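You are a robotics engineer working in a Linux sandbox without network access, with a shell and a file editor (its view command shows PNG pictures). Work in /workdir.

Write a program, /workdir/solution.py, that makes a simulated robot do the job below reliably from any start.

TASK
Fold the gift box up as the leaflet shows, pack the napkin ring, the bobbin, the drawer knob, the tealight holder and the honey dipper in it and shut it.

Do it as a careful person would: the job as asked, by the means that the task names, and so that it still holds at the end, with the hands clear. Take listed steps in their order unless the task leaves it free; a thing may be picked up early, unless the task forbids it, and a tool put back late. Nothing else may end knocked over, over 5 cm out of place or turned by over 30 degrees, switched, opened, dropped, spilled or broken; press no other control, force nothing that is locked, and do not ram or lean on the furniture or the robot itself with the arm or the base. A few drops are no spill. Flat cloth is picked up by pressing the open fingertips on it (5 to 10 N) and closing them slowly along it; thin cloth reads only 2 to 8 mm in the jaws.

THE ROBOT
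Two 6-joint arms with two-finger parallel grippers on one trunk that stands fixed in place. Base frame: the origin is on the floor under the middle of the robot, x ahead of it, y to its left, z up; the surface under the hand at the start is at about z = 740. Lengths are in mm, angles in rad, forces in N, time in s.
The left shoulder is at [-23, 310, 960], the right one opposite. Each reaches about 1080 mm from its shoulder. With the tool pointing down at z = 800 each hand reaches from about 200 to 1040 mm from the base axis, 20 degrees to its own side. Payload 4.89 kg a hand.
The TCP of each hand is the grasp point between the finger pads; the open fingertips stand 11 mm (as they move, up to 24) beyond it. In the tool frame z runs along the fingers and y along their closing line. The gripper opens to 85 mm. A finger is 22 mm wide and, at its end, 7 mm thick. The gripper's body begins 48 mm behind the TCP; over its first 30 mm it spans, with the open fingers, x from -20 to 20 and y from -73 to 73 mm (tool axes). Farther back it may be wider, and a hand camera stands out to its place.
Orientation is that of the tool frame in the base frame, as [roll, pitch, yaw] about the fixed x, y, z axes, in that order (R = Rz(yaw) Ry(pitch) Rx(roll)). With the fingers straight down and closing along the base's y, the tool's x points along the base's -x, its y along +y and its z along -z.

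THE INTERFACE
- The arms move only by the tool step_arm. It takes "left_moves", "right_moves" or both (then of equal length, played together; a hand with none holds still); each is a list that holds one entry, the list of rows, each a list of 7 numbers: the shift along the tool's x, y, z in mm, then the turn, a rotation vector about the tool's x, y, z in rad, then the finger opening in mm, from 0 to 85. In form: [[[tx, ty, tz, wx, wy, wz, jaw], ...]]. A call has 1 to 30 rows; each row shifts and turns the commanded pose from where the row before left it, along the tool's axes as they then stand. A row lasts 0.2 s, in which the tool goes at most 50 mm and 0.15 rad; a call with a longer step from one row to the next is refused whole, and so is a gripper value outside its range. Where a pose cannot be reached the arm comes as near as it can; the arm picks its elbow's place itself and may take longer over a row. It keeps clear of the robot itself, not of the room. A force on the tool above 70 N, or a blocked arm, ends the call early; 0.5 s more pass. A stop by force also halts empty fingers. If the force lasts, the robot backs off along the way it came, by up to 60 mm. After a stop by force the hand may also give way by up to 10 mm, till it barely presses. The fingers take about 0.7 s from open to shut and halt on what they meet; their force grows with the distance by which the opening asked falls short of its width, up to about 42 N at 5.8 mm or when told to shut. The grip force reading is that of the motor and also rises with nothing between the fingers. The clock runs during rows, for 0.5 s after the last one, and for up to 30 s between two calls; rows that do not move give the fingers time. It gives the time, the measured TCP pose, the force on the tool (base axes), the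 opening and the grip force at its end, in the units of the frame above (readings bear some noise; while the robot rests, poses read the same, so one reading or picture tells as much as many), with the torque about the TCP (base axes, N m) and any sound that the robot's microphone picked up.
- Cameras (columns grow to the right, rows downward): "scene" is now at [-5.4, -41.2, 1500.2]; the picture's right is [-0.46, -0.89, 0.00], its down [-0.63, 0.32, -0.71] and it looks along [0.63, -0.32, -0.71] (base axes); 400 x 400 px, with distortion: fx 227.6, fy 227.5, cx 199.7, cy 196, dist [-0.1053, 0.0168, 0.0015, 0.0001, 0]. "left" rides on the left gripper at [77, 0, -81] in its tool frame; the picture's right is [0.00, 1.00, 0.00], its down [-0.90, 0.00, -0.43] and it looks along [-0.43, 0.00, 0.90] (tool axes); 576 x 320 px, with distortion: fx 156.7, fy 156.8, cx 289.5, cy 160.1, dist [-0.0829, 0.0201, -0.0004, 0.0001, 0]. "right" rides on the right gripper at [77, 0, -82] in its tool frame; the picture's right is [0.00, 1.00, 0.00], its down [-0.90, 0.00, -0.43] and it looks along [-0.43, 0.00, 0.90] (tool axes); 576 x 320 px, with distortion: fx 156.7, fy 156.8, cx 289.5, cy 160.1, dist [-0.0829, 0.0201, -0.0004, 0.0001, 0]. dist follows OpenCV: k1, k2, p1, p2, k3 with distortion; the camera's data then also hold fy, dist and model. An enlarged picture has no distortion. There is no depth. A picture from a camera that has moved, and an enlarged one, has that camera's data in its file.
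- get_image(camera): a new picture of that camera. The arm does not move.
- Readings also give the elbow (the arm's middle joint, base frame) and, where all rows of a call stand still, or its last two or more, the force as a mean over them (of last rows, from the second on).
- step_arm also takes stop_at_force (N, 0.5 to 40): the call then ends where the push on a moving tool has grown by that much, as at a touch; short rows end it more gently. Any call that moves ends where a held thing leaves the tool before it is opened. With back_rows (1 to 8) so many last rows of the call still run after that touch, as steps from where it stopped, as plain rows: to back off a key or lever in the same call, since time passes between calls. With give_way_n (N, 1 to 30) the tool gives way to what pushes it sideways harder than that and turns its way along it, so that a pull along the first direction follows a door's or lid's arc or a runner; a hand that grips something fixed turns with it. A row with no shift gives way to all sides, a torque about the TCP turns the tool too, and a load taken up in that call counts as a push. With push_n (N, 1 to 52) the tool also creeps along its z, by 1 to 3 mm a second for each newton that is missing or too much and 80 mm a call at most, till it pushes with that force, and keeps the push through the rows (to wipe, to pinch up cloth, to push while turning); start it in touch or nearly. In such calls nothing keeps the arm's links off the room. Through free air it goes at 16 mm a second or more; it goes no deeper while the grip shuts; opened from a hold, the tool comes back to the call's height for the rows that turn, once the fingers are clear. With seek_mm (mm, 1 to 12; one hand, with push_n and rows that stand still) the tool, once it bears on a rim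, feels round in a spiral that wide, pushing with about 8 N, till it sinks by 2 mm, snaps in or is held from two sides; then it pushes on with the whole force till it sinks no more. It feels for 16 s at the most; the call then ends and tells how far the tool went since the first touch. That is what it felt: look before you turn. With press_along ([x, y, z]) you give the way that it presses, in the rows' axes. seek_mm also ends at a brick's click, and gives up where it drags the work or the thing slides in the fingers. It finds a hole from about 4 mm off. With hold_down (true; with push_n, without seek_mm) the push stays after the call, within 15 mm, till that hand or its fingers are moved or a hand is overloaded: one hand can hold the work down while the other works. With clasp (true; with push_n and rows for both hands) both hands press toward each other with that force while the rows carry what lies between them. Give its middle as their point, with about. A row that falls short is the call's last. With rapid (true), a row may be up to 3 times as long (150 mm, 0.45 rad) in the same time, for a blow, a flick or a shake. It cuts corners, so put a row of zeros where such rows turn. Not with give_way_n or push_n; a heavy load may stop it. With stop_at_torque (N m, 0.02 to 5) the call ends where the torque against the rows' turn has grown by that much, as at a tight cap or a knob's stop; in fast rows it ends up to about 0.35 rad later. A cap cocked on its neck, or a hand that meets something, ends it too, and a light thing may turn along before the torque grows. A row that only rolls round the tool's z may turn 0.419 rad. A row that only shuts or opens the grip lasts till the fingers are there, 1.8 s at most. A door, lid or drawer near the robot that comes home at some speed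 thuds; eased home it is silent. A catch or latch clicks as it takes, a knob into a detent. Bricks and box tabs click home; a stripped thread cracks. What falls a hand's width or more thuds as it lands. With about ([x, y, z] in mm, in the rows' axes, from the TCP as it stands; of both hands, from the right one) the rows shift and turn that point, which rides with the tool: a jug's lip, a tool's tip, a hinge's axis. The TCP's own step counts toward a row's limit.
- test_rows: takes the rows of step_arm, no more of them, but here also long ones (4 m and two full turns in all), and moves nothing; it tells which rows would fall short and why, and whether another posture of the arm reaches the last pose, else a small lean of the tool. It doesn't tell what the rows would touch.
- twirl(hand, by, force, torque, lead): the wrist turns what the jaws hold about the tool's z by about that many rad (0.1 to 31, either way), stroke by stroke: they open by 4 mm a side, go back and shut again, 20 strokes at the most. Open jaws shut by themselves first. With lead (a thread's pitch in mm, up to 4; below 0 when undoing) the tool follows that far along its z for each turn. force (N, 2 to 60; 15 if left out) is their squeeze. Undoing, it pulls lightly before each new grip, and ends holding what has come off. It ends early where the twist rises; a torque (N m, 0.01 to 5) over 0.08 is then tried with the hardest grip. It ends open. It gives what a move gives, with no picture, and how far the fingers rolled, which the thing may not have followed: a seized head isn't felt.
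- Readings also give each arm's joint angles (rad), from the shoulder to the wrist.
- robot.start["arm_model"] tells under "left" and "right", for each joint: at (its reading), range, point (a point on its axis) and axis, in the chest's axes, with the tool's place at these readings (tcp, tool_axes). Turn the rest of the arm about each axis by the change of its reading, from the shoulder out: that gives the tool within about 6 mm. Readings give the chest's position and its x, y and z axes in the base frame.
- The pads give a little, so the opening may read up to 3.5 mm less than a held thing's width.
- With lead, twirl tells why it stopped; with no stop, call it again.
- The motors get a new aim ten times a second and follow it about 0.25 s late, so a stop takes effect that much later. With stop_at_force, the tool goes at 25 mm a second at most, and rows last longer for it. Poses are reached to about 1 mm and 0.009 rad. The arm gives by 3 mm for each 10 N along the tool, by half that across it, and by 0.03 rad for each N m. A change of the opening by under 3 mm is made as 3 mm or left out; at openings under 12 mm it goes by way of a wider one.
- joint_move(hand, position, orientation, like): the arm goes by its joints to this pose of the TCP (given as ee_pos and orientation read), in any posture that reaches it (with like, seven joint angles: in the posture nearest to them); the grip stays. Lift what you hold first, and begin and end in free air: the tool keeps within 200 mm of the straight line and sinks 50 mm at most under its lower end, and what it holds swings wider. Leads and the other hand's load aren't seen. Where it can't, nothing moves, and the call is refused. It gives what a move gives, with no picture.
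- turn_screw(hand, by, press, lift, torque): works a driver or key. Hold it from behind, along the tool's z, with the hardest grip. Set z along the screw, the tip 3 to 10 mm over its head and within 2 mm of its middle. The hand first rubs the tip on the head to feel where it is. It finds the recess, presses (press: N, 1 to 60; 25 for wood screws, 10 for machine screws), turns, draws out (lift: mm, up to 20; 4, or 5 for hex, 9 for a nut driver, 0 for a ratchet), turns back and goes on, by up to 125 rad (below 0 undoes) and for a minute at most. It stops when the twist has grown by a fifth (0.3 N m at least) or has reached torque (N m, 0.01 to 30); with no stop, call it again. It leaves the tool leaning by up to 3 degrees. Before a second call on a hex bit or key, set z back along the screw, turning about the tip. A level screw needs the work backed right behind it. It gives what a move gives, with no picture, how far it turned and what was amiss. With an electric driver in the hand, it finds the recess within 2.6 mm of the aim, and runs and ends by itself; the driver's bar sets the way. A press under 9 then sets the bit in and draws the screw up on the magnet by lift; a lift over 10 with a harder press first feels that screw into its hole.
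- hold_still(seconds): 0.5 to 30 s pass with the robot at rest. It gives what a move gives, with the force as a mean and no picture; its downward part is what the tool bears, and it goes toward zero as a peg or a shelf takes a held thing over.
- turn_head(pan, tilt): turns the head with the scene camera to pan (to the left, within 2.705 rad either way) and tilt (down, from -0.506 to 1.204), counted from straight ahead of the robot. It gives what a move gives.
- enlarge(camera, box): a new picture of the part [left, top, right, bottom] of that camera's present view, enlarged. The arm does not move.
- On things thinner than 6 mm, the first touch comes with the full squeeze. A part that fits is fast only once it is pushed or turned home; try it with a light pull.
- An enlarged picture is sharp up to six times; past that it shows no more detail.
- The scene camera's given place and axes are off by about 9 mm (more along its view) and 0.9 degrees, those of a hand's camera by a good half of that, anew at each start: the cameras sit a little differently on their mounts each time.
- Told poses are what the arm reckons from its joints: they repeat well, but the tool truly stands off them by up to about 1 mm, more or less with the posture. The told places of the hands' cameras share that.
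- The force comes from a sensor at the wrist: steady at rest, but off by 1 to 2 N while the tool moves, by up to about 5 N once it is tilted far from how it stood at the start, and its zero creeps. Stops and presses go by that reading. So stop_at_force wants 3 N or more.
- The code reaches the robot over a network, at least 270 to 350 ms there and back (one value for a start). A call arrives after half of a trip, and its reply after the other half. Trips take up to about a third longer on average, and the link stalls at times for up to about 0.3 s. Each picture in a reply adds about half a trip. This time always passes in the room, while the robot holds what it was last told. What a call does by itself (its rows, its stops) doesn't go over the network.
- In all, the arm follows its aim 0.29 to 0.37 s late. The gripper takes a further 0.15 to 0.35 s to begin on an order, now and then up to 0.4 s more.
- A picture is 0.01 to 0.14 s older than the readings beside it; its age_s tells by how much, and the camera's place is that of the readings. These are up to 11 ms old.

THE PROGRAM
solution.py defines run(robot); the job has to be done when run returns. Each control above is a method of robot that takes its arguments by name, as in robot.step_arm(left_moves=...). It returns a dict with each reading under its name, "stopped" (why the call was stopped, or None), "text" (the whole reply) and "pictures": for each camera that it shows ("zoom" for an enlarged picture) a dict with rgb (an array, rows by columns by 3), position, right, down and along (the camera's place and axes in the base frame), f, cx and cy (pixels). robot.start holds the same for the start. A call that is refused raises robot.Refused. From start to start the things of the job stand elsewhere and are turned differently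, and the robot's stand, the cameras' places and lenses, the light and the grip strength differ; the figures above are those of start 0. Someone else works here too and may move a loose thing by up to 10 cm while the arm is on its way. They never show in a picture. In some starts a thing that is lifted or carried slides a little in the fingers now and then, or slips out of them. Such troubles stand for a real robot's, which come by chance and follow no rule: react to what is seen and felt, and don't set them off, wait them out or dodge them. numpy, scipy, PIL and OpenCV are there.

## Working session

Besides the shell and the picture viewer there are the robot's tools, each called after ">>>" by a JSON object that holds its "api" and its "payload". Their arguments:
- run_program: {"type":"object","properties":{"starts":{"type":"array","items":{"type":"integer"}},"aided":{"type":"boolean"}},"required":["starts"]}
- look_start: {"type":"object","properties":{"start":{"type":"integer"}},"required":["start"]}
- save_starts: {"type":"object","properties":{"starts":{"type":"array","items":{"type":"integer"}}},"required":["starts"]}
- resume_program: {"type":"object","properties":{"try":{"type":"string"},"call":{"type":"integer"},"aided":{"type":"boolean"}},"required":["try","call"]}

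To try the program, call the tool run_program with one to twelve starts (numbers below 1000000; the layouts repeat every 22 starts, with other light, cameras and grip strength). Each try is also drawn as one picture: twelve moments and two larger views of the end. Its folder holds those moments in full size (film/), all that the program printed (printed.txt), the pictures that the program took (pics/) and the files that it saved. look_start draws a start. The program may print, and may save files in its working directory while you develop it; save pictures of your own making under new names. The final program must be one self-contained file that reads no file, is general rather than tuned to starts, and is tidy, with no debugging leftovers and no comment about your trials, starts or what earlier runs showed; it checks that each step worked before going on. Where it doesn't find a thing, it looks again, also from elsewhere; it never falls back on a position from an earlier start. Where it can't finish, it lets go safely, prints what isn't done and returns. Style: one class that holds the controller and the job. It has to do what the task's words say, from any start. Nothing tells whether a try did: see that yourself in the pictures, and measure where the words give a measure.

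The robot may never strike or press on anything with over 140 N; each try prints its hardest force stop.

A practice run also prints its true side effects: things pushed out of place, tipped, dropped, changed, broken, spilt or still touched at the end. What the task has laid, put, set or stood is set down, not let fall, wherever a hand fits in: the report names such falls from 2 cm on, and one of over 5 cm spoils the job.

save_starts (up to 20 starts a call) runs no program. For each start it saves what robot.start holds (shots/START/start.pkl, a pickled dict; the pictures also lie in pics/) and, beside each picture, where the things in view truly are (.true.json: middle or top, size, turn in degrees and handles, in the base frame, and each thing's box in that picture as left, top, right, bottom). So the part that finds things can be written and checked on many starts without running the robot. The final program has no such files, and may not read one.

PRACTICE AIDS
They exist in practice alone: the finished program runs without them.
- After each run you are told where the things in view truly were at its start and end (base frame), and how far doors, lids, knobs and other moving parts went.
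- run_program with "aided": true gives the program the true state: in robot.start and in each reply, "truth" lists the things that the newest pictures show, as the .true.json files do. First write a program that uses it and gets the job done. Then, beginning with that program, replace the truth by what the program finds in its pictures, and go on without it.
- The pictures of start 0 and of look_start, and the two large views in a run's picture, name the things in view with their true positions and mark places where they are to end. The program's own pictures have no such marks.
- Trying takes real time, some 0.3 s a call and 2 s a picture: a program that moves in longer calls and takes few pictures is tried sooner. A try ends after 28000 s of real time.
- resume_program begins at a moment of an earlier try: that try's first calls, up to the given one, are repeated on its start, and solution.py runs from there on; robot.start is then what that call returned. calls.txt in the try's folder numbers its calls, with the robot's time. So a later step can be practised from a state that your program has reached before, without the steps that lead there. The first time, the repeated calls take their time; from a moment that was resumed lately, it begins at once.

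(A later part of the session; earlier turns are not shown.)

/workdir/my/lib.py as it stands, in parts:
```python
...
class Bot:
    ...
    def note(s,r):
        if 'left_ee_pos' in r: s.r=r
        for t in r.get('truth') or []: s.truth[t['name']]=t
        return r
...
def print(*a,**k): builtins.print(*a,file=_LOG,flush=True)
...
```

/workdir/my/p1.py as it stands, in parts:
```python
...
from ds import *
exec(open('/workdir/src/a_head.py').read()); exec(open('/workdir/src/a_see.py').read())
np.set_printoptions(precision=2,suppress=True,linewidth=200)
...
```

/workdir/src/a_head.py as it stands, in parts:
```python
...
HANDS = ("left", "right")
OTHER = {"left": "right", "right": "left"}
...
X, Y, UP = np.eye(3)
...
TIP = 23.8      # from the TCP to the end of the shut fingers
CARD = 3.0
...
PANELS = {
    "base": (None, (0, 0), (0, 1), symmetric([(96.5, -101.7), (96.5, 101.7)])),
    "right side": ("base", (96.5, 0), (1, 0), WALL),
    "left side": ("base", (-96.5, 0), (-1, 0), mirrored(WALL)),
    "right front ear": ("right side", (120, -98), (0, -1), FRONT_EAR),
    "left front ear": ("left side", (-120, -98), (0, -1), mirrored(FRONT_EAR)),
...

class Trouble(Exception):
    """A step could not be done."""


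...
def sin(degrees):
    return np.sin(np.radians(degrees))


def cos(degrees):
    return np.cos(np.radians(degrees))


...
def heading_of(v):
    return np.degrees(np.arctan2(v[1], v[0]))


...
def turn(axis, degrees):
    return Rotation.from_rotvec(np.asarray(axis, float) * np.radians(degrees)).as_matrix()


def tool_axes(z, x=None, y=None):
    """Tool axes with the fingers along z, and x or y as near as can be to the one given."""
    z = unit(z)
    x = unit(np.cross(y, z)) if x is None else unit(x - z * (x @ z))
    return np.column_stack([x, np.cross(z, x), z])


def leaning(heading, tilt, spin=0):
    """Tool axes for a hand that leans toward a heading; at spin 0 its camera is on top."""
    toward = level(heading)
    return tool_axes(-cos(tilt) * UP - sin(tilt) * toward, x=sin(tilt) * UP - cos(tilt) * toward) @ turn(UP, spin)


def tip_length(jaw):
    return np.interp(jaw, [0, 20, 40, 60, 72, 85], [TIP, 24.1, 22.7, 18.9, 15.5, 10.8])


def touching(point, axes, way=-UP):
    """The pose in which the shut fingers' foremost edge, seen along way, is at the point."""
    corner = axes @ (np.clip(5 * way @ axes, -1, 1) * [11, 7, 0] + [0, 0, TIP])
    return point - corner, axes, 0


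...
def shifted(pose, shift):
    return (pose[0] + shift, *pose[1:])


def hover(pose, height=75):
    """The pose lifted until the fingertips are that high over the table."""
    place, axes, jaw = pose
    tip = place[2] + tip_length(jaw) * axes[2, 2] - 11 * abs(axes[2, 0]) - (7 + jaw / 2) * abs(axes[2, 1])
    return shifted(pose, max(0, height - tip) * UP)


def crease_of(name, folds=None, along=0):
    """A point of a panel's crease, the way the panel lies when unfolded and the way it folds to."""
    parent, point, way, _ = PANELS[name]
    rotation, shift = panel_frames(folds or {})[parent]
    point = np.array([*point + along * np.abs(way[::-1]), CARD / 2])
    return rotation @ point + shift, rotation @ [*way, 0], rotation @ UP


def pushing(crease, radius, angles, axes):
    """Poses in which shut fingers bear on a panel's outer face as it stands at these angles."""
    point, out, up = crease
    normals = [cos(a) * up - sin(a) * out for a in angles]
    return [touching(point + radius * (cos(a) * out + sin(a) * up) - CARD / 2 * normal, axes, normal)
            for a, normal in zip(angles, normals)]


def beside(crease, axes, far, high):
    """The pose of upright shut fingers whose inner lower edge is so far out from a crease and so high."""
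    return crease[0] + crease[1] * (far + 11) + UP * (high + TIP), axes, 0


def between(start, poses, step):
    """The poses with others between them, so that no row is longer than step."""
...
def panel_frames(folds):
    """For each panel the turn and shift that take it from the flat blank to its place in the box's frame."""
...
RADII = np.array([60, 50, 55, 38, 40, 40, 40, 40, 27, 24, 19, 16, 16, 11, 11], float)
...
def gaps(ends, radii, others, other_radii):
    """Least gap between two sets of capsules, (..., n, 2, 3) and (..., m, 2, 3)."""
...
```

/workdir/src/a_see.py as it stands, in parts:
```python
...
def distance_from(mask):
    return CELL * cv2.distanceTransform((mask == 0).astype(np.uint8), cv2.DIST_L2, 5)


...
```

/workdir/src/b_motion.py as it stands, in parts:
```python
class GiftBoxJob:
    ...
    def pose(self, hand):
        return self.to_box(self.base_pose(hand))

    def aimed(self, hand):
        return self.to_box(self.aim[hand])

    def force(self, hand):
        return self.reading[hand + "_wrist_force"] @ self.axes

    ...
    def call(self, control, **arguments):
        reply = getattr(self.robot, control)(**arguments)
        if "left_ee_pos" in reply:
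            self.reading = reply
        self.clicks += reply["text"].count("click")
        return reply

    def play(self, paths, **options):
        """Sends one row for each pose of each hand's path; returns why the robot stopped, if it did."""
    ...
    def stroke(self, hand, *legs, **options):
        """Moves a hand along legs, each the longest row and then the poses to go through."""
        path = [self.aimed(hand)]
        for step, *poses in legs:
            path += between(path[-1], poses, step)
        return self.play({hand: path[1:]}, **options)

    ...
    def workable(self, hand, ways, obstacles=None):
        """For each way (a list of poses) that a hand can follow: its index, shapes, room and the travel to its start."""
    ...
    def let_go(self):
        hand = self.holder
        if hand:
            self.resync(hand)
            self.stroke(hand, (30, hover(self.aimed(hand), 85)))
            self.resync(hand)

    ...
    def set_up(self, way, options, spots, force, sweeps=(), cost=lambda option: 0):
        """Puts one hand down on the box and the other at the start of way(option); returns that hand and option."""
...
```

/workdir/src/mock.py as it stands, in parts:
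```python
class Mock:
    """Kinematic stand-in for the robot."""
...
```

```bash
cd /workdir/src; cat > c_fold.py <<'E'

    # ----- folding -----

    def prise(self, hand, crease, width, axes, push):
        """Lifts a flat panel by friction on its edge, so that it stays a little way up; returns its crease as felt."""
        point, out, _ = crease
        at = functools.partial(beside, crease, axes)
        self.stroke(hand, (40, at(width + 7, 12)), (8, at(width + 7, 3)))
        on_table = self.overhang(point + width * out) < -5 and self.stroke(hand, (1.5, at(width + 7, -7)), stop_at_force=3)
        floor = self.pose(hand)[0][2] - TIP - point[2] - 1.2 if on_table else -0.8
        self.S('floor %.1f' % floor)
        for _ in range(4):
            short = push / 3
            self.stroke(hand, (10, at(width + 6, floor)), (4, at(width - short, floor)))
            short += np.clip((push - self.force(hand) @ out) / 1.7, -5, 8)
            self.stroke(hand, (3, at(width - short, floor)))
            self.S('push')
            error = (self.pose(hand)[0] - crease[0]) @ out - 9 - width
            crease, short = (crease[0] + error * out, out, UP), short + error
            at = functools.partial(beside, crease, axes)
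            self.stroke(hand, (20, *[at((width - short) * cos(a), floor + (width - 0.7 * short) * sin(a))
                                     for a in (4, 10, 17, 25, 34, 45)]))
            self.S('t45')
            lifted = self.force(hand) @ out > 0.25 * push
            self.stroke(hand, (12, at(0.75 * width, 0.6 * width), at(width + 4, 0.3 * width), at(width + 4, 1)))
            self.S('rest')
            if lifted:
                return crease
        raise Trouble("a panel could not be lifted off the table")

    def overhang(self, point):
        """How far a place stands out over the table's front edge."""
        normal, offset = self.edge
        return offset - normal @ (self.origin + self.axes @ point)

    def fold_panel(self, name, top, dwell, spots):
        """Raises a side, a wing or the flap and folds it over to the angle top, from where it springs back."""
        width, push = (48.1, 23) if "side" in name else (40.3, 28)
        radius, sweeps = width - 11, [{name: 90}, {name: 140}]
        creases = [crease_of(name, along=along) for along in (0, -35, 35)]
        hanging = [crease for crease in creases if self.overhang(crease[0] + width * crease[1]) > 22]
        if hanging:
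            def from_below(option):
                crease, axes = option
                start = touching(crease[0] + crease[1] * (width + 16) - 14 * UP, axes, UP - crease[1])
                return [hover(start), start, *pushing(crease, radius, (60, top - 15), axes)]
            options = [(crease, leaning(heading_of(crease[1]) + swing, 35, spin))
                       for crease, swing, spin in itertools.product(hanging, (0, 30, -30), (180, 0, 90, -90))]
            hand, (crease, axes) = self.set_up(from_below, options, spots, 25, sweeps)
            start = from_below((crease, axes))[1]
            legs = [(35, start), (10, shifted(start, -24 * crease[1])), (8, *pushing(crease, radius, range(0, 90, 11), axes))]
        else:
            def from_above(option):
                return [beside(*option, width + 7, 75), beside(*option, width + 7, 0), *pushing(option[0], radius, (90, top), option[1])]
            options = [(crease, tool_axes(-UP, x=way * crease[1])) for crease in creases for way in (1, -1)]
            hand, (crease, axes) = self.set_up(from_above, options, spots, min(50, 1.8 * push), sweeps)
            if self.folds[name] < 12:
                crease = self.prise(hand, crease, width, axes, push)
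            at = functools.partial(beside, crease, axes)
            legs = [(30, at(width + 4, 1)), (6, *[at(width * cos(a) - 5, width * (sin(a) - 0.3)) for a in (19, 28, 37, 46, 55)]),
                    (8, at(0.3 * width, 0.85 * radius))]
        self.stroke(hand, *legs, (8, *pushing(crease, radius, [*range(90, top, 11), top], axes)))
        self.S('top')
        if dwell:
            self.call("hold_still", seconds=dwell)
        back = pushing(crease, radius, range(top - 20, 50, -20), axes)
        self.stroke(hand, (16, *back), (30, hover(back[-1], 90)))
        self.S('back')
        self.measure(hand, name, 0.55 * top)

    def fold_ear(self, name, dwell):
        """Leans the side out so that its ear swings clear of the card below, creases the ear and sets the side square."""
        point, out, _ = crease_of(name)
        corner, inward = np.sign(point) * [96.5, 98, 0], -np.sign(point) * X
        first, top = int(min(self.folds[name], 0)) - 20, 172

        def swung(way, angle):
            normal = cos(angle) * inward - sin(angle) * out
            lean, high = np.interp(angle, [0, 100, 150], [12, 20, 0]), np.interp(angle, [0, 120], [8, 18])
            axes = tool_axes(sin(lean) * normal - cos(lean) * UP, x=way * inward)
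            return pushing((corner + high * UP, out, inward), 42, [angle], axes)[0]

        def poses(way):
            inside = touching(corner - 70 * out + 22 * inward + 30 * UP, tool_axes(-UP, x=way * inward), -inward)
            return [hover(inside), inside, *[swung(way, a) for a in (first, 45, 90, 130, top)]]
        spots = [(x, -np.sign(point[1]) * y) for x in (-40, 0, 40) for y in (0, 35, 70)]
        hand, way = self.set_up(poses, (1, -1), spots, 25, [{name: 90}, {name: 140}])
        inside, outside = poses(way)[1:3]
        self.stroke(hand, (30, inside), (7, shifted(inside, -26 * inward)), (20, inside), (45, hover(inside), hover(outside)),
                    (35, outside), (14, *[swung(way, a) for a in (*range(first + 15, top, 18), top)]))
        self.S('top')
        self.call("hold_still", seconds=dwell)
        back = [swung(way, a) for a in (140, 115, 90, 65)]
        away = touching(corner - 28 * out - 20 * inward + 34 * UP, inside[1], inward)
        self.stroke(hand, (20, *back), (45, hover(back[-1]), hover(away)), (35, away), (7, shifted(away, 20.5 * inward)),
                    (20, away), (45, hover(away)))
        self.S('off')
        self.measure(hand, name, 90)

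    def raise_front_wall(self):
        """Lifts the front wall by the inner wall's edge, stands it up and bends its top over."""
        point, out, _ = crease_of("front wall")

        def poses(axes):
            return [beside((point, out), axes, *place) for place in ((108, 75), (108, 0), (0, 85), (-40, 35))]
        hand, axes = self.set_up(poses, [tool_axes(-UP, x=way * out) for way in (1, -1)], REAR_SPOTS, 40)
        point = self.prise(hand, (point + 50 * out, out, UP), 51, axes, 21)[0] - 50 * out
        at = functools.partial(beside, (point, out), axes)
        by_edge = [at(95 * cos(a), 95 * sin(a) - np.interp(a, [5, 30, 60], [9, 10, 14])) for a in (5, 8, 11, *range(15, 56, 5))]
        by_face = [at(radius * cos(a), radius * sin(a)) for a, radius in ((58, 85), (68, 86), (78, 87), (88, 88), (98, 88))]
        self.stroke(hand, (8, *by_edge), (10, *by_face)); self.S('up')
        over = [at(-radius * sin(a), 47.8 + radius * cos(a)) for a, radius in ((35, 44), (50, 43), (65, 42), (85, 41))]
        down = [at(-22 - radius * sin(a), 47.8 + radius * cos(a)) for a, radius in ((95, 20), (110, 21), (125, 22), (140, 23))]
        self.stroke(hand, (5, *over, *down)); self.S('over')
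        self.call("hold_still", seconds=5)
        self.stroke(hand, (14, at(-42, 50), at(-20, 70), at(10, 90), at(30, 115))); self.S('off')
        self.folds.update({"front wall": 52, "wall top": 57})
        self.measure(hand, "inner wall", 28)

    def roll_inner_wall(self):
        """Takes the front wall between the fingers, rolls the inner wall down and presses its tabs home."""
        point, out, _ = crease_of("front wall")

        def astride(way, far, high, lean, jaw):
            across, along = UP * sin(lean) - out * cos(lean), -out * sin(lean) - UP * cos(lean)
            return point + out * far + UP * high + across * jaw / 2 - along * tip_length(jaw), tool_axes(along, y=way * across), jaw

        def rolled(way, angle):
            lean, radius = np.interp(angle, [70, 170], [40, 0]), np.interp(angle, [70, 170], [36, 40])
            far = 7.7 + radius * sin(angle) - 1.5 * cos(angle)
            return astride(way, 1, 48.5 + radius * cos(angle) + 1.5 * sin(angle) - far * sin(lean) / cos(lean), lean, far / cos(lean))

        def poses(way):
            return [astride(way, 80, 80, 40, 85), astride(way, 34, 23, 40, 85), rolled(way, 70), rolled(way, 170)]
        hand, way = self.set_up(poses, (1, -1), REAR_SPOTS, 38)
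        clicks = self.clicks
        self.stroke(hand, (20, astride(way, 48, 30, 40, 85)),
                    (8, *[astride(way, *place, 40, 85) for place in ((34, 23), (24, 26), (12, 33), (1, 38))]),
                    (4, astride(way, 1, 42, 40, 72), astride(way, 1, 42, 40, 60), astride(way, 1, 40, 40, 55)))
        self.S('on')
        self.stroke(hand, (4, *[rolled(way, a) for a in (70, 78, 86, 95, 105, 115, 125, 135, 145, 150, 155, 159, 162, 166, 170)]))
        self.S('rolled')
        shut = (*astride(way, 1.5, 7, 0, 9.7)[:2], 0)
        self.stroke(hand, (4, *[shut] * 4)); self.S('squeeze')
        for lift in (3, 5, 7, 9):
            self.stroke(hand, (1, *[shifted(shut, 3 * out + lift * UP)] * 3)); self.S('lift')
            if self.reading[hand + "_opening"] < 12:
                break
        self.stroke(hand, (2, *[shifted(shut, 1.5 * out - 4 * UP)] * 3)); self.S('down')
        wide, top = (shut[0] + 4 * UP, shut[1], 30), touching(np.array([0, -97.5, 50]), shut[1])
        self.stroke(hand, (4, *[(*self.aimed(hand)[:2], 30)] * 4), (10, wide), (25, hover(wide, 66), *[hover(top, 66)] * 4),
                    (8, shifted(top, 4 * UP)), (2, shifted(top, -10 * UP)))
        self.S('pressed')
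        self.stroke(hand, (15, hover(top, 90)))
        self.S('off')
        self.folds.update(dict.fromkeys(("front wall", "wall top", "inner wall"), 90))
        self.measure(hand, "front wall", 90)
        return self.clicks - clicks

    def raise_lid(self):
        """Takes the lid by a wing and stands it up, which creases the back wall, and eases it back to where it rests."""
        def pinch(option, angle, jaw, back=0):
            name, way, slant = option
            side, bend = np.sign(PANELS[name][1][0]), 12 * min(1, angle / 25)
            rotation, shift = panel_frames({**self.folds, "back wall": angle - bend, "lid": bend})[name]
            axes = rotation @ tool_axes(-side * cos(slant) * X - sin(slant) * Y, y=way * UP)
            return rotation @ [side * 124, 300, CARD / 2] + shift - back * axes[:, 2], axes, jaw

        def poses(option):
            return [pinch(option, 0, 30, 70), *[pinch(option, a, 30) for a in (0, 35, 70, 102)]]
        options = list(itertools.product(("right lid wing", "left lid wing"), (1, -1), (45, 30)))
        hand, option = self.set_up(poses, options, FRONT_SPOTS, 25, [{"back wall": 50}, {"back wall": 90, "lid": 12}])
        at = functools.partial(pinch, option)
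        self.stroke(hand, (30, at(0, 30), at(0, 0), at(0, 0))); self.S('pinched')
        self.stroke(hand, (30, *[at(a, 0) for a in (4, 10, *range(18, 91, 8), 96, 102)])); self.S('up')
        self.call("hold_still", seconds=3)
        self.stroke(hand, (30, *[at(a, 0) for a in range(94, 45, -8)], at(46, 30), at(46, 30), at(46, 30, 70))); self.S('off')
        self.measure(hand, "back wall", 34)

    def shut_lid(self):
        """One hand brings the lid over and backs the box; the other tucks the flap in and presses the lid home."""
        def behind(option, angle, radius):
            spin, swing = option
            tilt, steep = np.interp(angle, [60, 130], [45, 30]), max(angle, 45)
            across = upward(180 - tilt)
            axes = turn(across, swing) @ leaning(90, tilt, spin)
            point = crease_of("back wall")[0] + 47.9 * upward(min(angle, 90)) + 193 * upward(angle) + 1.5 * upward(angle - 90)
            thick = 7 * np.clip(0.5 + 3 * across @ upward(steep + 90), 0, 1)
            return point - (193 - radius) * upward(steep) - (40 + thick) * across - tip_length(80) * axes[:, 2], axes, 80

        def upward(angle):
            return cos(angle) * Y + sin(angle) * UP

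        def tucking(axes, lid, angle):
            return pushing(crease_of("lid flap", {"back wall": 90, "lid": lid}), 20, [angle], axes)[0]

        def backing(axes):
            return touching(np.array([0, -104, 40]), axes, Y)

        def pressing(axes, y, z):
            return touching(np.array([0, y, z]), axes)
        self.let_go()
        low = min(24, self.folds["back wall"] - 10)
        backs = list(itertools.product((90, -90), (0, 20, -20, 35, -35)))
        fronts = [turn(Y, swing) @ leaning(270, 30, spin) for spin, swing in itertools.product((0, 180), (0, 20, -20, 35, -35))]
        back_ways = [[shifted(behind(option, low, 165), 60 * Y + 90 * UP), shifted(behind(option, low, 165), 60 * Y),
                      *[behind(option, *step) for step in ((low, 165), (60, 165), (105, 165), (108, 65), (164, 69))]] for option in backs]
        front_ways = [[hover(backing(axes), 90), backing(axes), tucking(axes, 72, 50), pressing(axes, -75, 50)] for axes in fronts]
        for _ in range(4):
            scores = []
            for hand in HANDS:
                for a, b in itertools.product(self.workable(hand, back_ways), self.workable(OTHER[hand], front_ways)):
                    room = min(a[2], b[2], gaps(a[1][:, None], RADII, b[1][None], RADII).min())
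                    if room > 0:
                        scores.append((min(room, 24) - 0.2 * (abs(backs[a[0]][1]) + 100 * abs(fronts[b[0]][0, 2])) - a[3] - b[3], hand, a[0], b[0]))
            if not scores:
                raise Trouble("the two hands find no room to shut the lid")
            _, hand, back, front = max(scores)
            other, axes, at = OTHER[hand], fronts[front], functools.partial(behind, backs[back])
            self.note = (hand, backs[back], front, max(scores)[0]); self.S('shut %s' % (self.note,))
            self.travel({hand: back_ways[back][0], other: front_ways[front][0]})
            if self.locate() < 12:
                break
        self.stroke(other, (30, backing(axes)))
        self.stroke(hand, (25, *back_ways[back][1:3], *[at(a, 165) for a in range(33, 106, 9)]),
                    (14, *[at(*step) for step in ((108, 65), (117, 65), (126, 65), (135, 66), (145, 67), (155, 68), (162, 69))]),
                    (6, at(164, 69)))
        self.S('over')
        self.stroke(other, (20, shifted(backing(axes), -35 * Y), shifted(tucking(axes, 72, 50), 5 * UP - 40 * Y), tucking(axes, 72, 50)),
                    (6, *[tucking(axes, 72, a) for a in (65, 80, 92, 100, 108)]))
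        self.S('tucked')
        lids = (74, 76, 78, 79, 80, 81)
        self.play({hand: [at(92 + lid, 69) for lid in lids], other: [tucking(axes, lid, 108) for lid in lids]})
        self.S('in')
        self.stroke(other, (8, shifted(self.aimed(other), -22 * Y)), (25, pressing(axes, -130, 105), pressing(axes, -75, 105)),
                    (8, pressing(axes, -75, 50)))
        self.S('home')
        self.play({h: between(self.aimed(h), [shifted(self.aimed(h), 60 * UP)], 12) for h in HANDS})
        self.folds.update({"back wall": 90, "lid flap": 90})
        self.measure(hand, "lid", 90)
E
python3 - <<'E'
s=open('/workdir/src/a_head.py').read()
s=s.replace('''

class Trouble''','''BASE_SPOTS = list(itertools.product((-50, -20, 20, 50), (-70, -25, 25, 70)))
REAR_SPOTS = list(itertools.product((-40, 0, 40), (20, 50, 75)))
FRONT_SPOTS = list(itertools.product((-40, 0, 40), (-45, -15)))
LID_SPOTS = list(itertools.product((-50, -20, 20, 50), (185, 225, 265, 305)))


class Trouble''',1)
open('/workdir/src/a_head.py','w').write(s)
E
cat > /workdir/my/feas.py <<'E'
import os,sys,time,builtins; os.chdir('/tmp')
for f in ('a_head','a_see'): exec(open('/workdir/src/%s.py'%f).read())
exec(open('/workdir/src/b_motion.py').read()+open('/workdir/src/c_fold.py').read())
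exec(open('/workdir/src/mock.py').read())
class Done(Exception): pass
class F(GiftBoxJob):
    def S(s,*a): pass
    def travel(s,g): raise Done(list(g)[0])
def feas(h0,off,x,y,yaw,steps=None):
    s=F(Mock()); E=turn(UP,h0); s.edge=(E[:,0],off); s.origin=E@[off+x,y,740]; s.axes=turn(UP,h0+yaw)
    G=GRID@E[:2,:2]-[off,0]; m=(G[...,0]>400)&(G[...,1]>-330)&(G[...,1]<110); s.clutter=distance_from(m)-distance_from(~m)
    S=[('RS',lambda:s.fold_panel('right side',176,0,BASE_SPOTS),{'right side':90}),('LS',lambda:s.fold_panel('left side',176,0,BASE_SPOTS),{'left side':90})]
    S+=[(k,lambda n=n:s.fold_ear(n,1),{n:90}) for k,n in (('RF','right front ear'),('LF','left front ear'),('RB','right back ear'),('LB','left back ear'))]
    S+=[('FW',s.raise_front_wall,{'front wall':52,'wall top':57,'inner wall':28}),('IW',s.roll_inner_wall,{'front wall':90,'wall top':90,'inner wall':90})]
    S+=[(k,lambda n=n,t=t:s.fold_panel(n,t,0,LID_SPOTS),{n:a}) for k,n,t,a in (('RW','right lid wing',180,95),('FL','lid flap',135,63),('LW','left lid wing',180,95))]
    S+=[('UP',s.raise_lid,{'back wall':34}),('SH',s.shut_lid,{})]
    o=[]
    for k,f,u in S:
        if steps is None or k in steps:
            try: f()
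            except Done as d: o.append('%s:%s%2.0f'%(k,d.args[0][0],s.note if np.isscalar(s.note) else s.note[-1]))
            except Trouble: o.append(k+':---')
        s.folds.update(u)
    return ' '.join(o)
if __name__=='__main__':
    for a in eval(sys.argv[1]):
        t=time.time(); print(a,feas(*a),'%.0fs'%(time.time()-t),flush=True)
E
cd /workdir/my; (python3 feas.py "[(0,460,100,-200,0),(0,404,100,-200,0),(0,460,190,-200,0)]+[(45,o,100,y,0) for o in (470,580) for y in (-300,)]" > f1.txt &  python3 feas.py "[(45,o,100,y,0) for o in (470,580) for y in (-220,-140)]+[(45,520,180,-220,0)]" > f2.txt; wait); cat f1.txt f2.txt
```

```text
(0, 460, 100, -200, 0) RS:r40 LS:r28 RF:r30 LF:r28 RB:l24 LB:l26 FW:r29 IW:r29 RW:l25 FL:l25 LW:r27 UP:r12 SH:l22 42s
(0, 404, 100, -200, 0) RS:r30 LS:r31 RF:r30 LF:r28 RB:l24 LB:l26 FW:r29 IW:r29 RW:l36 FL:l36 LW:r27 UP:r15 SH:l22 47s
(0, 460, 190, -200, 0) RS:r34 LS:l35 RF:r39 LF:r30 RB:r17 LB:l26 FW:r26 IW:r26 RW:l25 FL:l25 LW:l26 UP:r 1 SH:l22 29s
(45, 470, 100, -300, 0) RS:l24 LS:r25 RF:l25 LF:r28 RB:l26 LB:l24 FW:r27 IW:r32 RW:l27 FL:r24 LW:r26 UP:l33 SH:l17 30s
(45, 580, 100, -300, 0) RS:l25 LS:r32 RF:l25 LF:r28 RB:l28 LB:l18 FW:l25 IW:--- RW:l30 FL:l31 LW:r26 UP:l35 SH:l15 20s
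(45, 470, 100, -220, 0) RS:l24 LS:r33 RF:l25 LF:r24 RB:l24 LB:l24 FW:r27 IW:r31 RW:l26 FL:l26 LW:l26 UP:l33 SH:l17 23s
(45, 470, 100, -140, 0) RS:l24 LS:r26 RF:l25 LF:r24 RB:l24 LB:r26 FW:r27 IW:r24 RW:l27 FL:l20 LW:r 2 UP:l27 SH:l 7 19s
(45, 580, 100, -220, 0) RS:l24 LS:r33 RF:l25 LF:r28 RB:l27 LB:l19 FW:l29 IW:l21 RW:l25 FL:l32 LW:r26 UP:l27 SH:l15 19s
(45, 580, 100, -140, 0) RS:l24 LS:r27 RF:l25 LF:r26 RB:l26 LB:l20 FW:l26 IW:l28 RW:l24 FL:l31 LW:r23 UP:l27 SH:l15 19s
(45, 520, 180, -220, 0) RS:l24 LS:l25 RF:l25 LF:l11 RB:l28 LB:l18 FW:l26 IW:l19 RW:l30 FL:l32 LW:l26 UP:l27 SH:l15 8s
```

```bash
cd /workdir/src/old; cat x19.py x20.py | cut -c1-220; for r in 054 055 056; do cut -c1-170 ../../runs/${r}_start15/log.txt | head -14; done
```

```text
def behind(self, angle, axes, overlap=28):
        point, out, _ = self.crease("back wall")
        way = lambda a: cos(a) * out + sin(a) * UP
        edge = point + 47.9 * way(min(angle, 90)) + 193 * way(angle) + 1.5 * way(angle - 90)
        return touching(edge - overlap * way(max(angle, 55)), axes, way(max(angle, 55) + 90))
ALL={'right side':90,'left side':90,'right front ear':90,'left front ear':90,'right back ear':90,'left back ear':90,'front wall':90,'wall top':90,'inner wall':90}
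def raise_lid(self, spots):
        def pinch(name, spin, angle, jaw, back=0):
            side = np.sign(PANELS[name][1][0])
            bend = 12 * min(1, angle / 25)
            rotation, shift = panel_frames({**self.folds, "back wall": angle - bend, "lid": bend})[name]
            axes = rotation @ tool_axes(-side * cos(45) * X - sin(45) * Y, y=spin * UP)
            return self.at(*(rotation @ [side * 124, 300, 1.5] + shift - back * axes[:, 2])), self.axes @ axes, jaw
        options = list(itertools.product(("right lid wing", "left lid wing"), (1, -1)))
        ways = [[pinch(*o, 0, 30, 70), *[pinch(*o, a, 30) for a in (0, 35, 70, 102)]] for o in options]
        hand, index = self.set_up(ways, spots, 25, [{"back wall": 50}, {"back wall": 90, "lid": 12}])
        at = functools.partial(pinch, *options[index]); log(options[index])
        self.stroke(hand, (30, at(0, 30), at(0, 0), at(0, 0))); self.S('pinched')
        for A in ((4,10,18,26),(34,42,50,58),(66,74,82,90,96,102)):
            self.stroke(hand, (30, *[at(a, 0) for a in A])); self.shot(self.at(0,120,80),70); self.S('a%d'%A[-1])
        self.call('hold_still',seconds=3)
        self.stroke(hand, (30, *[at(a, 0) for a in range(94, 60, -8)], at(62, 30), at(62, 30))); self.S('open')
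        self.stroke(hand, (30, at(62, 30, 70))); self.shot(self.at(0,120,80),70); self.S('off')
        self.folds.update(self.true)
def run(robot):
    s=Dev(robot); s.edge=(X,410.); s.fix(); s.holder='right'; s.spot=s.at(20,-30,3)
    for k in HANDS: s.aim[k]=(*s.aim[k][:2],0)
    s.folds.update(ALL)
    s.fold_flat_panel('right lid wing',38,29,152,[(-30,250,3),(-50,250,3),(-10,250,3)],0,push=28)
    s.fix('left')
    s.fold_flat_panel('lid flap',39.4,29,180,[(0,240,3),(0,210,3),(-20,220,3)],2,push=28)
    s.fix('left')
    s.fold_overhanging_panel('left lid wing',38,29,152,[(20,250,3),(0,230,3),(20,280,3)],0)
    s.fix(); s.folds.update(ALL)
    raise_lid(s,[(x,y,3) for x in (-20,0,20) for y in (-20,-40)])
def behind(self, angle, axes, overlap=28):
        point, out, _ = self.crease("back wall")
        way = lambda a: cos(a) * out + sin(a) * UP
        edge = point + 47.9 * way(min(angle, 90)) + 193 * way(angle) + 1.5 * way(angle - 90)
        return touching(edge - overlap * way(max(angle, 45)), axes, way(max(angle, 45) + 90))
ALL={'right side':90,'left side':90,'right front ear':90,'left front ear':90,'right back ear':90,'front wall':90,'wall top':90,'inner wall':90,'right lid wing':72,'left lid wing':75,'lid flap':99,'back wall':33}
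def run(robot):
    s=Dev(robot); s.edge=(X,410.); s.fix(); s.holder='right'; hand='left'; other='right'
    s.aim['right']=(*s.aim['right'][:2],0); s.aim['left']=(*s.aim['left'][:2],0)
    s.folds.update(ALL); out=s.axes@Y; ax=leaning(out,45,0)
    s.let_go()
    stop=touching(s.at(0,-105,40),leaning(-out,30,0),out)
    st=behind(s,22,ax); st0=(st[0]+60*out,ax,0)
    s.travel({other:s.hover(stop,90),hand:s.hover(st0,160)}); s.stroke(other,(30,stop)); s.S('stop')
    s.stroke(hand,(25,st0,st,*[behind(s,a,ax) for a in range(30,106,9)])); s.shot(s.at(0,80,80),60); s.S('a105')
    for a,o in ((108,110),(110,150),(117,145),(125,140),(135,130),(148,125),(158,120),(165,116),(172,114),(180,112)):
        st=s.stroke(hand,(12,behind(s,a,ax,o)),stop_at_force=30); s.shot(s.at(0,0,50),50); s.S('a%d'%a)
        if st: break
    s.stroke(hand,(10,raised(s.aim[hand],50))); s.shot(s.at(0,0,50),50); s.S('off')
a105     #4 491.4 L [ -0.3  87.2 220.6] F [ 0.9  1.4 -0.7] j0/21 R [  -0.1 -106.9   55.6] F [0.9 1.3 0.6] j0/19 box [-0.2 18.1] -3.0 0 WT=94 FW=89 IW=86 flap=99 lid=25 RW
a110     #6 496.8 L [  0.5  99.4 139.5] F [0.8 1.6 0.5] j0/16 R [  -0.1 -106.9   55.6] F [1.3 1.3 0.2] j0/16 box [-0.2 18.1] -3.0 0 WT=94 FW=89 IW=86 flap=99 lid=29 RW=91
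a115     #8 499.9 L [  0.1 109.7 100.7] F [1.3 2.  2. ] j0/16 R [  -0.2 -106.9   55.6] F [1.2 1.1 0.7] j0/16 box [-0.2 18.1] -3.0 0 WT=94 FW=89 IW=86 flap=99 lid=40 RW=91
a125     #10 501.9 L [  0.1  97.4 104.7] F [1.2 3.7 0.4] j0/16 R [  -0.1 -107.3   55.7] F [ 1.4 -0.9  0.2] j0/16 box [-0.2 18.1] -3.0 0 WT=94 FW=90 IW=86 flap=99 lid=46 R
a135     #12 504.2 L [  0.1  78.1 110.5] F [0.5 3.4 0.6] j0/17 R [   0.1 -106.8   55.2] F [ 0.5 -1.   0.6] j0/16 box [-0.2 18.1] -3.0 0 WT=94 FW=90 IW=86 flap=99 lid=54 R
a148     #14 506.8 L [ -0.3  55.  109.7] F [0.6 2.3 0.4] j0/18 R [   0.2 -106.4   54.7] F [1.1 0.8 0.2] j0/19 box [-1.2 19. ] -3.0 0 WT=94 FW=89 IW=86 flap=99 lid=64 RW=9
a158     #16 508.9 L [ -0.2  42.2 103.4] F [0.5 2.7 0. ] j0/16 R [   0.3 -106.4   54.7] F [1.  0.9 0.1] j0/16 box [-0.2 19.1] -3.0 0 WT=94 FW=89 IW=86 flap=99 lid=72 RW=9
a165     #18 510.9 L [-0.5 34.8 96.2] F [1.4 1.7 0.5] j0/16 R [   0.2 -106.3   54.7] F [ 0.8  1.  -0.3] j0/19 box [-0.2 19.1] -3.0 0 WT=94 FW=89 IW=86 flap=99 lid=77 RW=9
a172     #20 512.8 L [-0.1 30.8 87.2] F [0.5 2.5 0.2] j0/16 R [   0.3 -106.4   54.7] F [ 0.9  1.1 -0.1] j0/16 box [-0.2 19.1] -3.0 0 WT=94 FW=89 IW=86 flap=99 lid=83 RW=9
a180     #22 514.7 L [-0.3 27.9 75.6] F [0.7 1.3 0. ] j0/21 R [   0.2 -106.3   54.7] F [0.9 1.5 0.1] j0/19 box [-0.2 19.1] -3.0 0 WT=94 FW=89 IW=86 flap=99 lid=90 RW=91 L
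up20     #4 517.6 L [ 0.1  9.4 95.1] F [ 0.7  1.4 -0.8] j0/16 R [   0.2 -125.3   54.7] F [ 0.8  1.4 -0.4] j0/18 box [0.2 0.1] -3.0 0 WT=94 lid=80 FW=89 IW=86 flap=99 RW=9
wait     #6 522.6 L [ 0.1  9.4 95.1] F [ 0.5  1.4 -0.7] j0/16 R [   0.2 -125.3   54.7] F [ 0.7  1.4 -0.1] j0/19 box [0.2 0.1] -3.0 0 WT=94 lid=80 FW=89 IW=86 flap=99 RW=9
over     #8 524.9 L [ -0.5 -68.8 100.5] F [1.6 2.  0.2] j0/16 R [   0.2 -125.4   54.7] F [ 0.6  1.2 -0.1] j0/19 box [0.2 0.1] -3.0 0 WT=94 lid=82 FW=89 IW=86 flap=99 RW=9
z58      #10 527.6 L [ -0.4 -68.2  83.5] F [1.7 0.8 0.1] j0/16 R [   0.2 -125.3   54.7] F [0.6 1.2 0. ] j0/19 box [0.2 0.1] -3.0 0 WT=94 lid=87 FW=89 IW=86 flap=99 RW=91 
z54      #12 529.5 L [ -0.4 -68.2  79. ] F [ 0.9  0.6 -0.3] j0/16 R [   0.2 -125.3   54.7] F [ 0.8  1.6 -0.1] j0/19 box [0.2 0.1] -3.0 0 WT=94 lid=89 FW=89 IW=86 flap=99 
z52      #14 531.2 L [ -0.5 -68.3  76.8] F [ 0.5  0.6 -0.2] j0/16 R [   0.2 -125.3   54.7] F [ 0.7  1.4 -0.1] j0/19 box [0.2 0.1] -3.0 0 WT=93 lid=90 FW=89 IW=86 flap=99 
z50      #16 532.9 L [ -0.7 -68.1  74.9] F [ 0.9  0.7 -0.5] j0/16 R [   0.2 -125.3   54.7] F [ 0.6  1.3 -0.1] j0/19 box [0.2 0.1] -3.0 0 WT=93 lid=90 FW=89 IW=86 flap=99 
z48      #18 534.5 L [ -0.4 -68.2  73.2] F [ 0.9  0.9 -0.1] j0/16 R [   0.2 -125.3   54.7] F [ 1.3  1.2 -0.5] j0/19 box [0.2 0.1] -3.0 0 WT=93 lid=91 FW=89 IW=86 flap=99 
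z46      #20 536.3 L [ -0.5 -68.2  71.1] F [ 1.   1.1 -0.4] j0/16 R [   0.2 -125.3   54.7] F [ 0.6  1.2 -0.2] j0/19 box [0.2 0.1] -3.0 0 WT=93 lid=92 FW=89 IW=86 flap=99 
z44      #22 538.1 L [ -0.5 -67.9  69.4] F [0.9 1.3 0.5] j0/16 R [   0.2 -125.3   54.7] F [ 1.   1.2 -0.4] j0/20 box [0.2 0.1] -3.0 0 WT=93 lid=92 FW=89 IW=86 flap=99 RW=
z42      #24 539.8 L [ -0.5 -67.9  69.2] F [0.4 1.2 3.7] j0/16 R [   0.2 -125.3   54.8] F [ 0.6  1.2 -0.1] j0/19 box [0.2 0.1] -3.0 0 WT=93 lid=92 FW=89 IW=86 flap=99 RW=
z40      #26 541.5 L [ -0.5 -68.1  69. ] F [-0.5  0.7  7.6] j0/16 R [   0.1 -125.3   54.8] F [ 0.7  1.4 -0.3] j0/19 box [0.2 0.1] -3.0 0 WT=93 lid=92 FW=89 IW=86 flap=99 
off      #28 544.4 L [ -0.4 -67.8 130.3] F [ 1.5  0.9 -1.5] j0/22 R [   0.2 -125.3   54.7] F [ 0.9  1.5 -0.6] j0/19 box [0.2 0.1] -3.0 0 WT=93 lid=78 FW=89 IW=86 flap=99 
wait     #30 555.8 L [ -0.4 -67.8 130.1] F [ 1.4  1.  -1.4] j0/16 R [   0.2 -125.3   54.7] F [ 0.7  1.6 -0.4] j0/19 box [0.2 0.1] -3.0 0 WT=93 lid=78 FW=89 IW=86 flap=99 
plan left 1 spot [-50. 250.   3.] az 160 tilt 45 room 24 cpu 0.57
   travel left right 7.7s [-0.3  0.1 -0.1] [0.4 0.6 0.7]
floor -2.6 #8 341.6 L [148.2 249.8  23.9] F [ 1.  -0.2  1.3] j0/19 hold49 box [ 0.  -0.2] -3.0 0 IW=86 WT=94 FW=89 LBE=-44 RS=90 LFE=90 LS=91 RBE=90 tab [7.5 0.2]
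push0    #9 343.5 L [140.3 250.3  25.3] F [25.4  1.   0.1] j0/16 hold49 box [-1.   0.7] -3.0 0 IW=86 WT=94 FW=89 LBE=-44 RS=90 LFE=90 LS=91 RBE=90 RW=2 tab [7.5 0.2]
push     #10 344.7 L [139.6 251.   25.5] F [27.4 -0.2  0.3] j0/16 hold49 box [-1.   0.7] -3.0 0 IW=86 WT=94 FW=89 LBE=-44 RS=90 LFE=90 LS=91 RBE=90 RW=2 tab [7.5 0.2]
t45      #11 346.9 L [130.6 250.8  50. ] F [21.3  2.9  7.9] j0/17 hold49 box [-2.   0.7] -3.0 0 IW=86 WT=94 FW=89 LBE=-44 RS=90 LFE=90 LS=91 RBE=90 RW=40 tab [7.5 0.2]
rest     #12 348.7 L [146.  250.   26.1] F [ 0.8 -0.2  0. ] j0/19 hold49 box [-2.   0.7] -3.0 0 IW=86 WT=94 FW=89 LBE=-44 RS=90 LFE=90 LS=91 RBE=90 RW=16 tab [7.5 0.2]
top      #13 352.6 L [ 80.2 250.   43.2] F [2.4 0.8 6.8] j0/16 hold49 box [-2.   0.7] -3.0 0 IW=86 WT=94 FW=89 LBE=-44 RS=90 LFE=90 LS=91 RBE=90 RW=140 tab [7.5 0.2]
back     #14 355.0 L [114.3 249.5 114.3] F [-0.2  0.3 -0.3] j0/19 hold49 box [-2.   0.7] -3.0 0 IW=86 WT=94 FW=89 LBE=-44 RS=90 LFE=90 LS=91 RBE=90 RW=72 tab [7.5 0.2]
plan left 0 spot [  0. 210.   3.] az 220 tilt 35 room 26 cpu 0.52
   travel left right 5.7s [ 0.5  0.4 -0.2] [ 0.2 -0.2  0.4]
floor -2.7 #21 368.6 L [ -0.2 400.   23.8] F [0.9 0.9 1.4] j0/19 hold48 box [-0.3  0.6] -3.0 0 IW=86 WT=94 FW=89 LBE=-44 RS=90 LFE=90 LS=91 RBE=90 RW=72 tab [7.5 0.2]
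push0    #22 370.5 L [  0.1 392.5  23.8] F [-1.4 27.2  3.7] j0/16 hold48 box [-0.3  0.6] -3.0 0 IW=86 WT=94 FW=89 LBE=-44 RS=90 LFE=90 LS=91 RBE=90 RW=72 tab [7.5 0.2]
push     #23 371.7 L [  0.2 392.5  23.8] F [-3.8 28.7  3.8] j0/16 hold48 box [-0.3  0.6] -3.0 0 IW=86 WT=94 FW=89 LBE=-44 RS=90 LFE=90 LS=91 RBE=90 RW=72 tab [7.5 0.2]
```

```bash
cd /workdir/src/old; grep -l "push_n" x*.py; grep -h "push_n" x1[4-8].py x[6-9].py | cut -c1-260 | head -12
```

```text
x9.py
        s.stroke(h,(20,(p+2*UP,R,jaw))); s.play({h:[s.aim[h]]*3},push_n=f)
        k={'push_n':f} if pn else {}
```

```bash
cd /workdir/src/old; cat x9.py x10.py | cut -c1-240; for d in ../../runs/04[0-3]_start15; do echo $d; cut -c1-170 $d/log.txt | head -12; done
```

```text
def run(robot):
    s=Dev(robot); s.edge=(X,410.); s.fix(); h='left'
    def drag(jaw,f,step,d,tw=0,pn=True):
        R=leaning(s.axes@X*-1,0); p=s.at(0,30,3+tip_length(jaw))
        if abs(joints_for(h,[(p,R)])[0,5])>2: R=R@turn(UP,180)
        s.travel({h:(p+40*UP,R,jaw),'right':s.resting('right')}) if s.pose(h)[0][2]>900 else s.stroke(h,(40,(p+40*UP,R,jaw)))
        s.stroke(h,(20,(p+2*UP,R,jaw))); s.play({h:[s.aim[h]]*3},push_n=f)
        k={'push_n':f} if pn else {}
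        if not pn: s.aim[h]=(p+2*UP,R,jaw)
        s.stroke(h,(step,(p+2*UP+s.axes@[*d,0],turn(UP,tw)@R,jaw)),**k); s.S('j%d f%d s%d'%(jaw,f,step)); s.resync(h)
        s.stroke(h,(30,raised(s.aim[h],40))); o,a=s.at(0,30,0),s.axes; s.fix('left'); log('     ==>',d,tw,(s.at(0,30,0)-o)@a,np.degrees(np.arctan2(*(s.axes[:,0]@a)[1::-1])))
    drag(0,12,8,(-20,80)); drag(0,25,8,(0,-60)); drag(0,25,3,(0,60)); drag(0,25,20,(0,-60)); drag(0,25,8,(0,60),pn=False); drag(0,6,8,(0,-60))
    drag(80,12,4,(0,100),15); drag(80,20,8,(0,-100),-15); drag(60,12,8,(0,100),15); drag(80,12,4,(0,0),-15)
    for sx in (-1,1):
        R=tool_axes(-UP,x=s.axes@X)
        if abs(joints_for(h,[(s.at(0,310,30),R)])[0,5])>2: R=R@turn(UP,180)
        at=lambda x,z:(s.at(sx*x,310,z+TIP),R,0)
        s.stroke(h,(40,raised(s.aim[h],40))); s.travel({h:at(155,70)}); s.stroke(h,(30,at(155,8)),(5,at(155,0.5)),(8,at(141-60,0.5)),(30,at(90,60)))
        o,a=s.origin,s.axes; s.fix('left'); log('     ==> wing',sx,(s.origin-o)@a,np.degrees(np.arctan2(*(s.axes[:,0]@a)[1::-1])))
def run(robot):
    s=Dev(robot); s.edge=(X,410.); s.fix(); h='right'; s.holder='left'
    for k in HANDS: s.aim[k]=(*s.aim[k][:2],0)
    s.S('start'); name='right front ear'
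    point,out,inward=s.crease(name); crease=np.r_[point[:2],760],out,unit(inward*[1,1,0]); axes=s.aim[h][1]
    s.stroke(h,(30,*s.pushing(crease,38,[-63],axes))); s.S('down')
    for a in (-40,-20,-8,0,6,12,20):
        s.stroke(h,(8,*s.pushing(crease,38,[a],axes))); s.S('a%d'%a); log(s.true[name],s.true['right side'])
        if np.linalg.norm(s.force(h))>8: break
    s.shot(s.at(96,-125,10),15)
../../runs/040_start15
start    #1 140.3 hold-1 R [ 136.3 -102.3   98.7] F [ 0.6  0.9 -0.6] j0/21 box [-0.4 -0.4] -3.0 0 RFE=-45 LS=96 RS=96 LBE=-44 RBE=-45 LFE=-44
down     #2 142.2 hold-1 R [ 135.3 -102.6   43.7] F [-0.   0.7  0.6] j0/20 box [-0.4 -0.4] -3.0 0 RFE=-45 LS=96 RS=96 LBE=-44 RBE=-45 LFE=-44
a-40     #3 143.6 hold-0 R [ 126.  -114.9   43.9] F [ 0.  -0.1 -0.3] j0/21 box [-0.4 -0.4] -3.0 0 RFE=-39 LS=96 RS=96 LBE=-44 RBE=-45 LFE=-44
-39.3 96.3
a-20     #4 145.0 hold-1 R [ 115.2 -122.2   43.7] F [ 0.3  0.1 -0.5] j0/22 box [-5.3 -2.6] -4.0 0 RFE=-32 LS=96 RS=96 LBE=-44 RBE=-45 LFE=-44
-32.4 96.3
a-8      #5 146.4 hold-1 R [ 107.8 -127.9   43.1] F [-0.4  0.9 -0.4] j0/21 box [-10.2  -4.9] -5.0 0 RFE=-32 LS=96 RS=96 LBE=-44 RBE=-45 LFE=-44
-31.8 96.3
a0       #6 147.7 hold-1 R [ 102.5 -135.9   43.3] F [ 0.9  0.3 -0.5] j0/21 box [-14.1  -7. ] -7.0 0 RFE=-32 LS=96 RS=96 LBE=-44 RBE=-45 LFE=-44
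-31.8 96.3
a6       #7 148.9 hold-1 R [  99.3 -141.5   43.3] F [ 0.8  0.9 -0.2] j0/21 box [-16.1  -8.1] -8.0 0 RFE=-31 LS=96 RS=96 LBE=-44 RBE=-45 LFE=-44
-31.0 96.3
../../runs/041_start15
start    #1 141.9 hold20 R [ 135.8 -101.9   98.9] F [ 0.8  0.5 -0.4] j0/21 box [ 0.4 -0.3] -3.0 0 RFE=-45 LS=96 RS=96 LBE=-44 RBE=-45 LFE=-44
down     #2 143.8 hold21 R [ 135.3 -102.7   43.1] F [0.8 0.1 0. ] j0/21 box [ 0.4 -0.3] -3.0 0 RFE=-45 LS=96 RS=96 LBE=-44 RBE=-45 LFE=-44
a-40     #3 145.2 hold21 R [ 126.2 -115.4   43.7] F [0.8 1.3 0. ] j0/21 box [ 0.4 -0.3] -3.0 0 RFE=-38 LS=96 RS=96 LBE=-44 RBE=-45 LFE=-44
-37.6 96.3
a-20     #4 146.6 hold21 R [ 115.4 -122.    43.7] F [ 1.3  0.6 -0.3] j0/21 box [ 0.4 -0.3] -3.0 0 RFE=-14 LS=96 RS=96 LBE=-44 RBE=-45 LFE=-44
-14.4 96.3
a-8      #5 147.9 hold21 R [ 107.8 -128.2   43.5] F [0.8 1.1 0. ] j0/21 box [ 0.4 -0.3] -3.0 0 LS=96 RS=96 LBE=-44 RBE=-45 LFE=-44
-1.0 96.3
a0       #6 149.3 hold20 R [ 102.5 -136.3   43.1] F [1.3 0.4 0.3] j0/20 box [ 0.4 -0.3] -3.0 0 RFE=9 LS=96 RS=96 LBE=-44 RBE=-45 LFE=-44
9.4 96.3
a6       #7 150.5 hold21 R [  98.6 -141.8   43.5] F [0.9 1.3 0.1] j0/21 box [ 0.4 -0.3] -3.0 0 RFE=14 LS=96 RS=96 LBE=-44 RBE=-45 LFE=-44
14.1 96.3
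../../runs/042_start15
plan right 0 spot [20. 60.  3.] az 140 tilt 35 room 24 cpu 2.17
   travel right left 6.7s [-0.  -0.4 -0.2] [ 0.5 -0.1 -0. ]
leant    #6 142.9 hold29 R [ 88.1 -28.2  53.5] F [-4.6 -0.4  0.8] j0/16 box [ 0.4 -0.8] -3.0 0 LS=96 RFE=-45 LFE=-44 RS=83 LBE=-44 RBE=-45
down     #7 145.6 hold30 R [ 146.1 -107.4   33.1] F [-0.1  0.1 -0.1] j0/21 box [ 0.4 -0.8] -3.0 0 LS=96 RFE=-45 LFE=-44 RS=83 LBE=-44 RBE=-45
e15      #8 147.9 hold30 R [  98.  -146.    32.9] F [1.3 0.8 0.1] j0/21 box [ 0.4 -0.8] -3.0 0 LS=96 RFE=16 LFE=-44 RS=90 LBE=-44 RBE=-45
e60      #9 150.4 hold30 R [  72.4 -127.6   32.7] F [-0.1 -0.9  0.9] j0/21 box [ 0.4 -0.8] -3.0 0 LS=96 RFE=66 LFE=-44 RS=92 LBE=-44 RBE=-45
e105     #10 152.5 hold32 R [  48.  -103.8   33. ] F [  9.5 -27.6   3. ] j0/21 box [-3.   9.1] -4.0 0 LS=96 RFE=94 LFE=-44 RS=94 LBE=-44 RBE=-45
e150     #11 154.1 hold28 R [ 64.3 -77.1  33.7] F [  0.3 -25.9   5.1] j0/21 box [ 4.2 28.4] 3.0 0 LS=96 RFE=94 LFE=-44 RS=94 LBE=-44 RBE=-45
e172     #12 155.5 hold29 R [ 77.2 -67.8  32.6] F [ -4.1 -21.8   3.6] j0/21 box [ 9.  32.6] 7.0 0 LS=96 RFE=94 LFE=-44 RS=94 LBE=-44 RBE=-45
top      #12 155.5 hold29 R [ 77.2 -67.8  32.6] F [ -4.1 -21.8   3.6] j0/21 box [ 9.  32.6] 7.0 0 LS=96 RFE=94 LFE=-44 RS=94 LBE=-44 RBE=-45
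dwelt    #13 159.3 hold29 R [ 77.6 -67.6  32.7] F [ -2.6 -20.7   3. ] j0/21 box [ 9.  32.6] 7.0 0 LS=96 RFE=94 LFE=-44 RS=94 LBE=-44 RBE=-45
back     #14 162.2 hold28 R [  69.1 -119.2  113.3] F [0.9 0.6 0.2] j0/21 box [ 9.1 31.6] 7.0 0 LS=96 RFE=94 LFE=-44 RS=94 LBE=-44 RBE=-45
../../runs/043_start15
plan right 0 spot [20. 60.  3.] az 140 tilt 35 room 24 cpu 2.03
   travel right left 6.6s [ 0.2  0.3 -0.6] [1.2 0.2 0.2]
leant    #6 142.8 hold25 R [ 88.5 -27.5  53.7] F [-4.  -0.3  0.2] j0/16 box [ 0.4 -0.8] -3.0 0 LS=96 RFE=-45 LFE=-44 RS=83 LBE=-44 RBE=-45
down     #7 145.6 hold26 R [ 148.2 -102.7   29.2] F [-0.2  0.2  0.7] j0/21 box [ 0.4 -0.8] -3.0 0 LS=96 RFE=-45 LFE=-44 RS=83 LBE=-44 RBE=-45
e15      #8 147.9 hold26 R [ 103.1 -146.9   30.6] F [0.9 0.7 0.7] j0/22 box [ 0.4 -0.8] -3.0 0 LS=96 RFE=17 LFE=-44 RS=83 LBE=-44 RBE=-45
e60      #9 149.5 hold25 R [  75.5 -132.4   32.8] F [ 1.7 -1.   0.3] j0/21 box [ 0.4 -0.8] -3.0 0 LS=96 RFE=63 LFE=-44 RS=84 LBE=-44 RBE=-45
e105     #10 152.4 hold25 R [  43.6 -101.6   36.2] F [0.4 0.4 0.1] j0/21 box [ 0.4 -0.8] -3.0 0 LS=96 RFE=107 LFE=-44 RS=85 LBE=-44 RBE=-45
e150     #11 154.5 hold25 R [ 63.3 -69.2  41.5] F [-0.4 -0.4  0.1] j0/20 box [ 0.4 -0.8] -3.0 0 LS=96 RFE=147 LFE=-44 RS=85 LBE=-44 RBE=-45
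e165     #12 155.7 hold26 R [ 73.5 -64.3  41. ] F [-0.6 -0.4 -1.2] j0/20 box [ 0.4 -0.8] -3.0 0 LS=96 RFE=162 LFE=-44 RS=85 LBE=-44 RBE=-45
back     #13 158.5 hold25 R [  73.2 -129.5  100.7] F [-0.2  0.6  0.3] j0/21 box [ 1.4 -0.7] -3.0 0 LS=96 RFE=84 LFE=-44 RS=85 LBE=-44 RBE=-45
plan right 1 spot [-20.  60.   3.] az 80 tilt 45 room 30 cpu 2.51
   travel right left 6.6s [ 0.3  0.8 -0.4] [ 0.1 -0.3  0.2]
```

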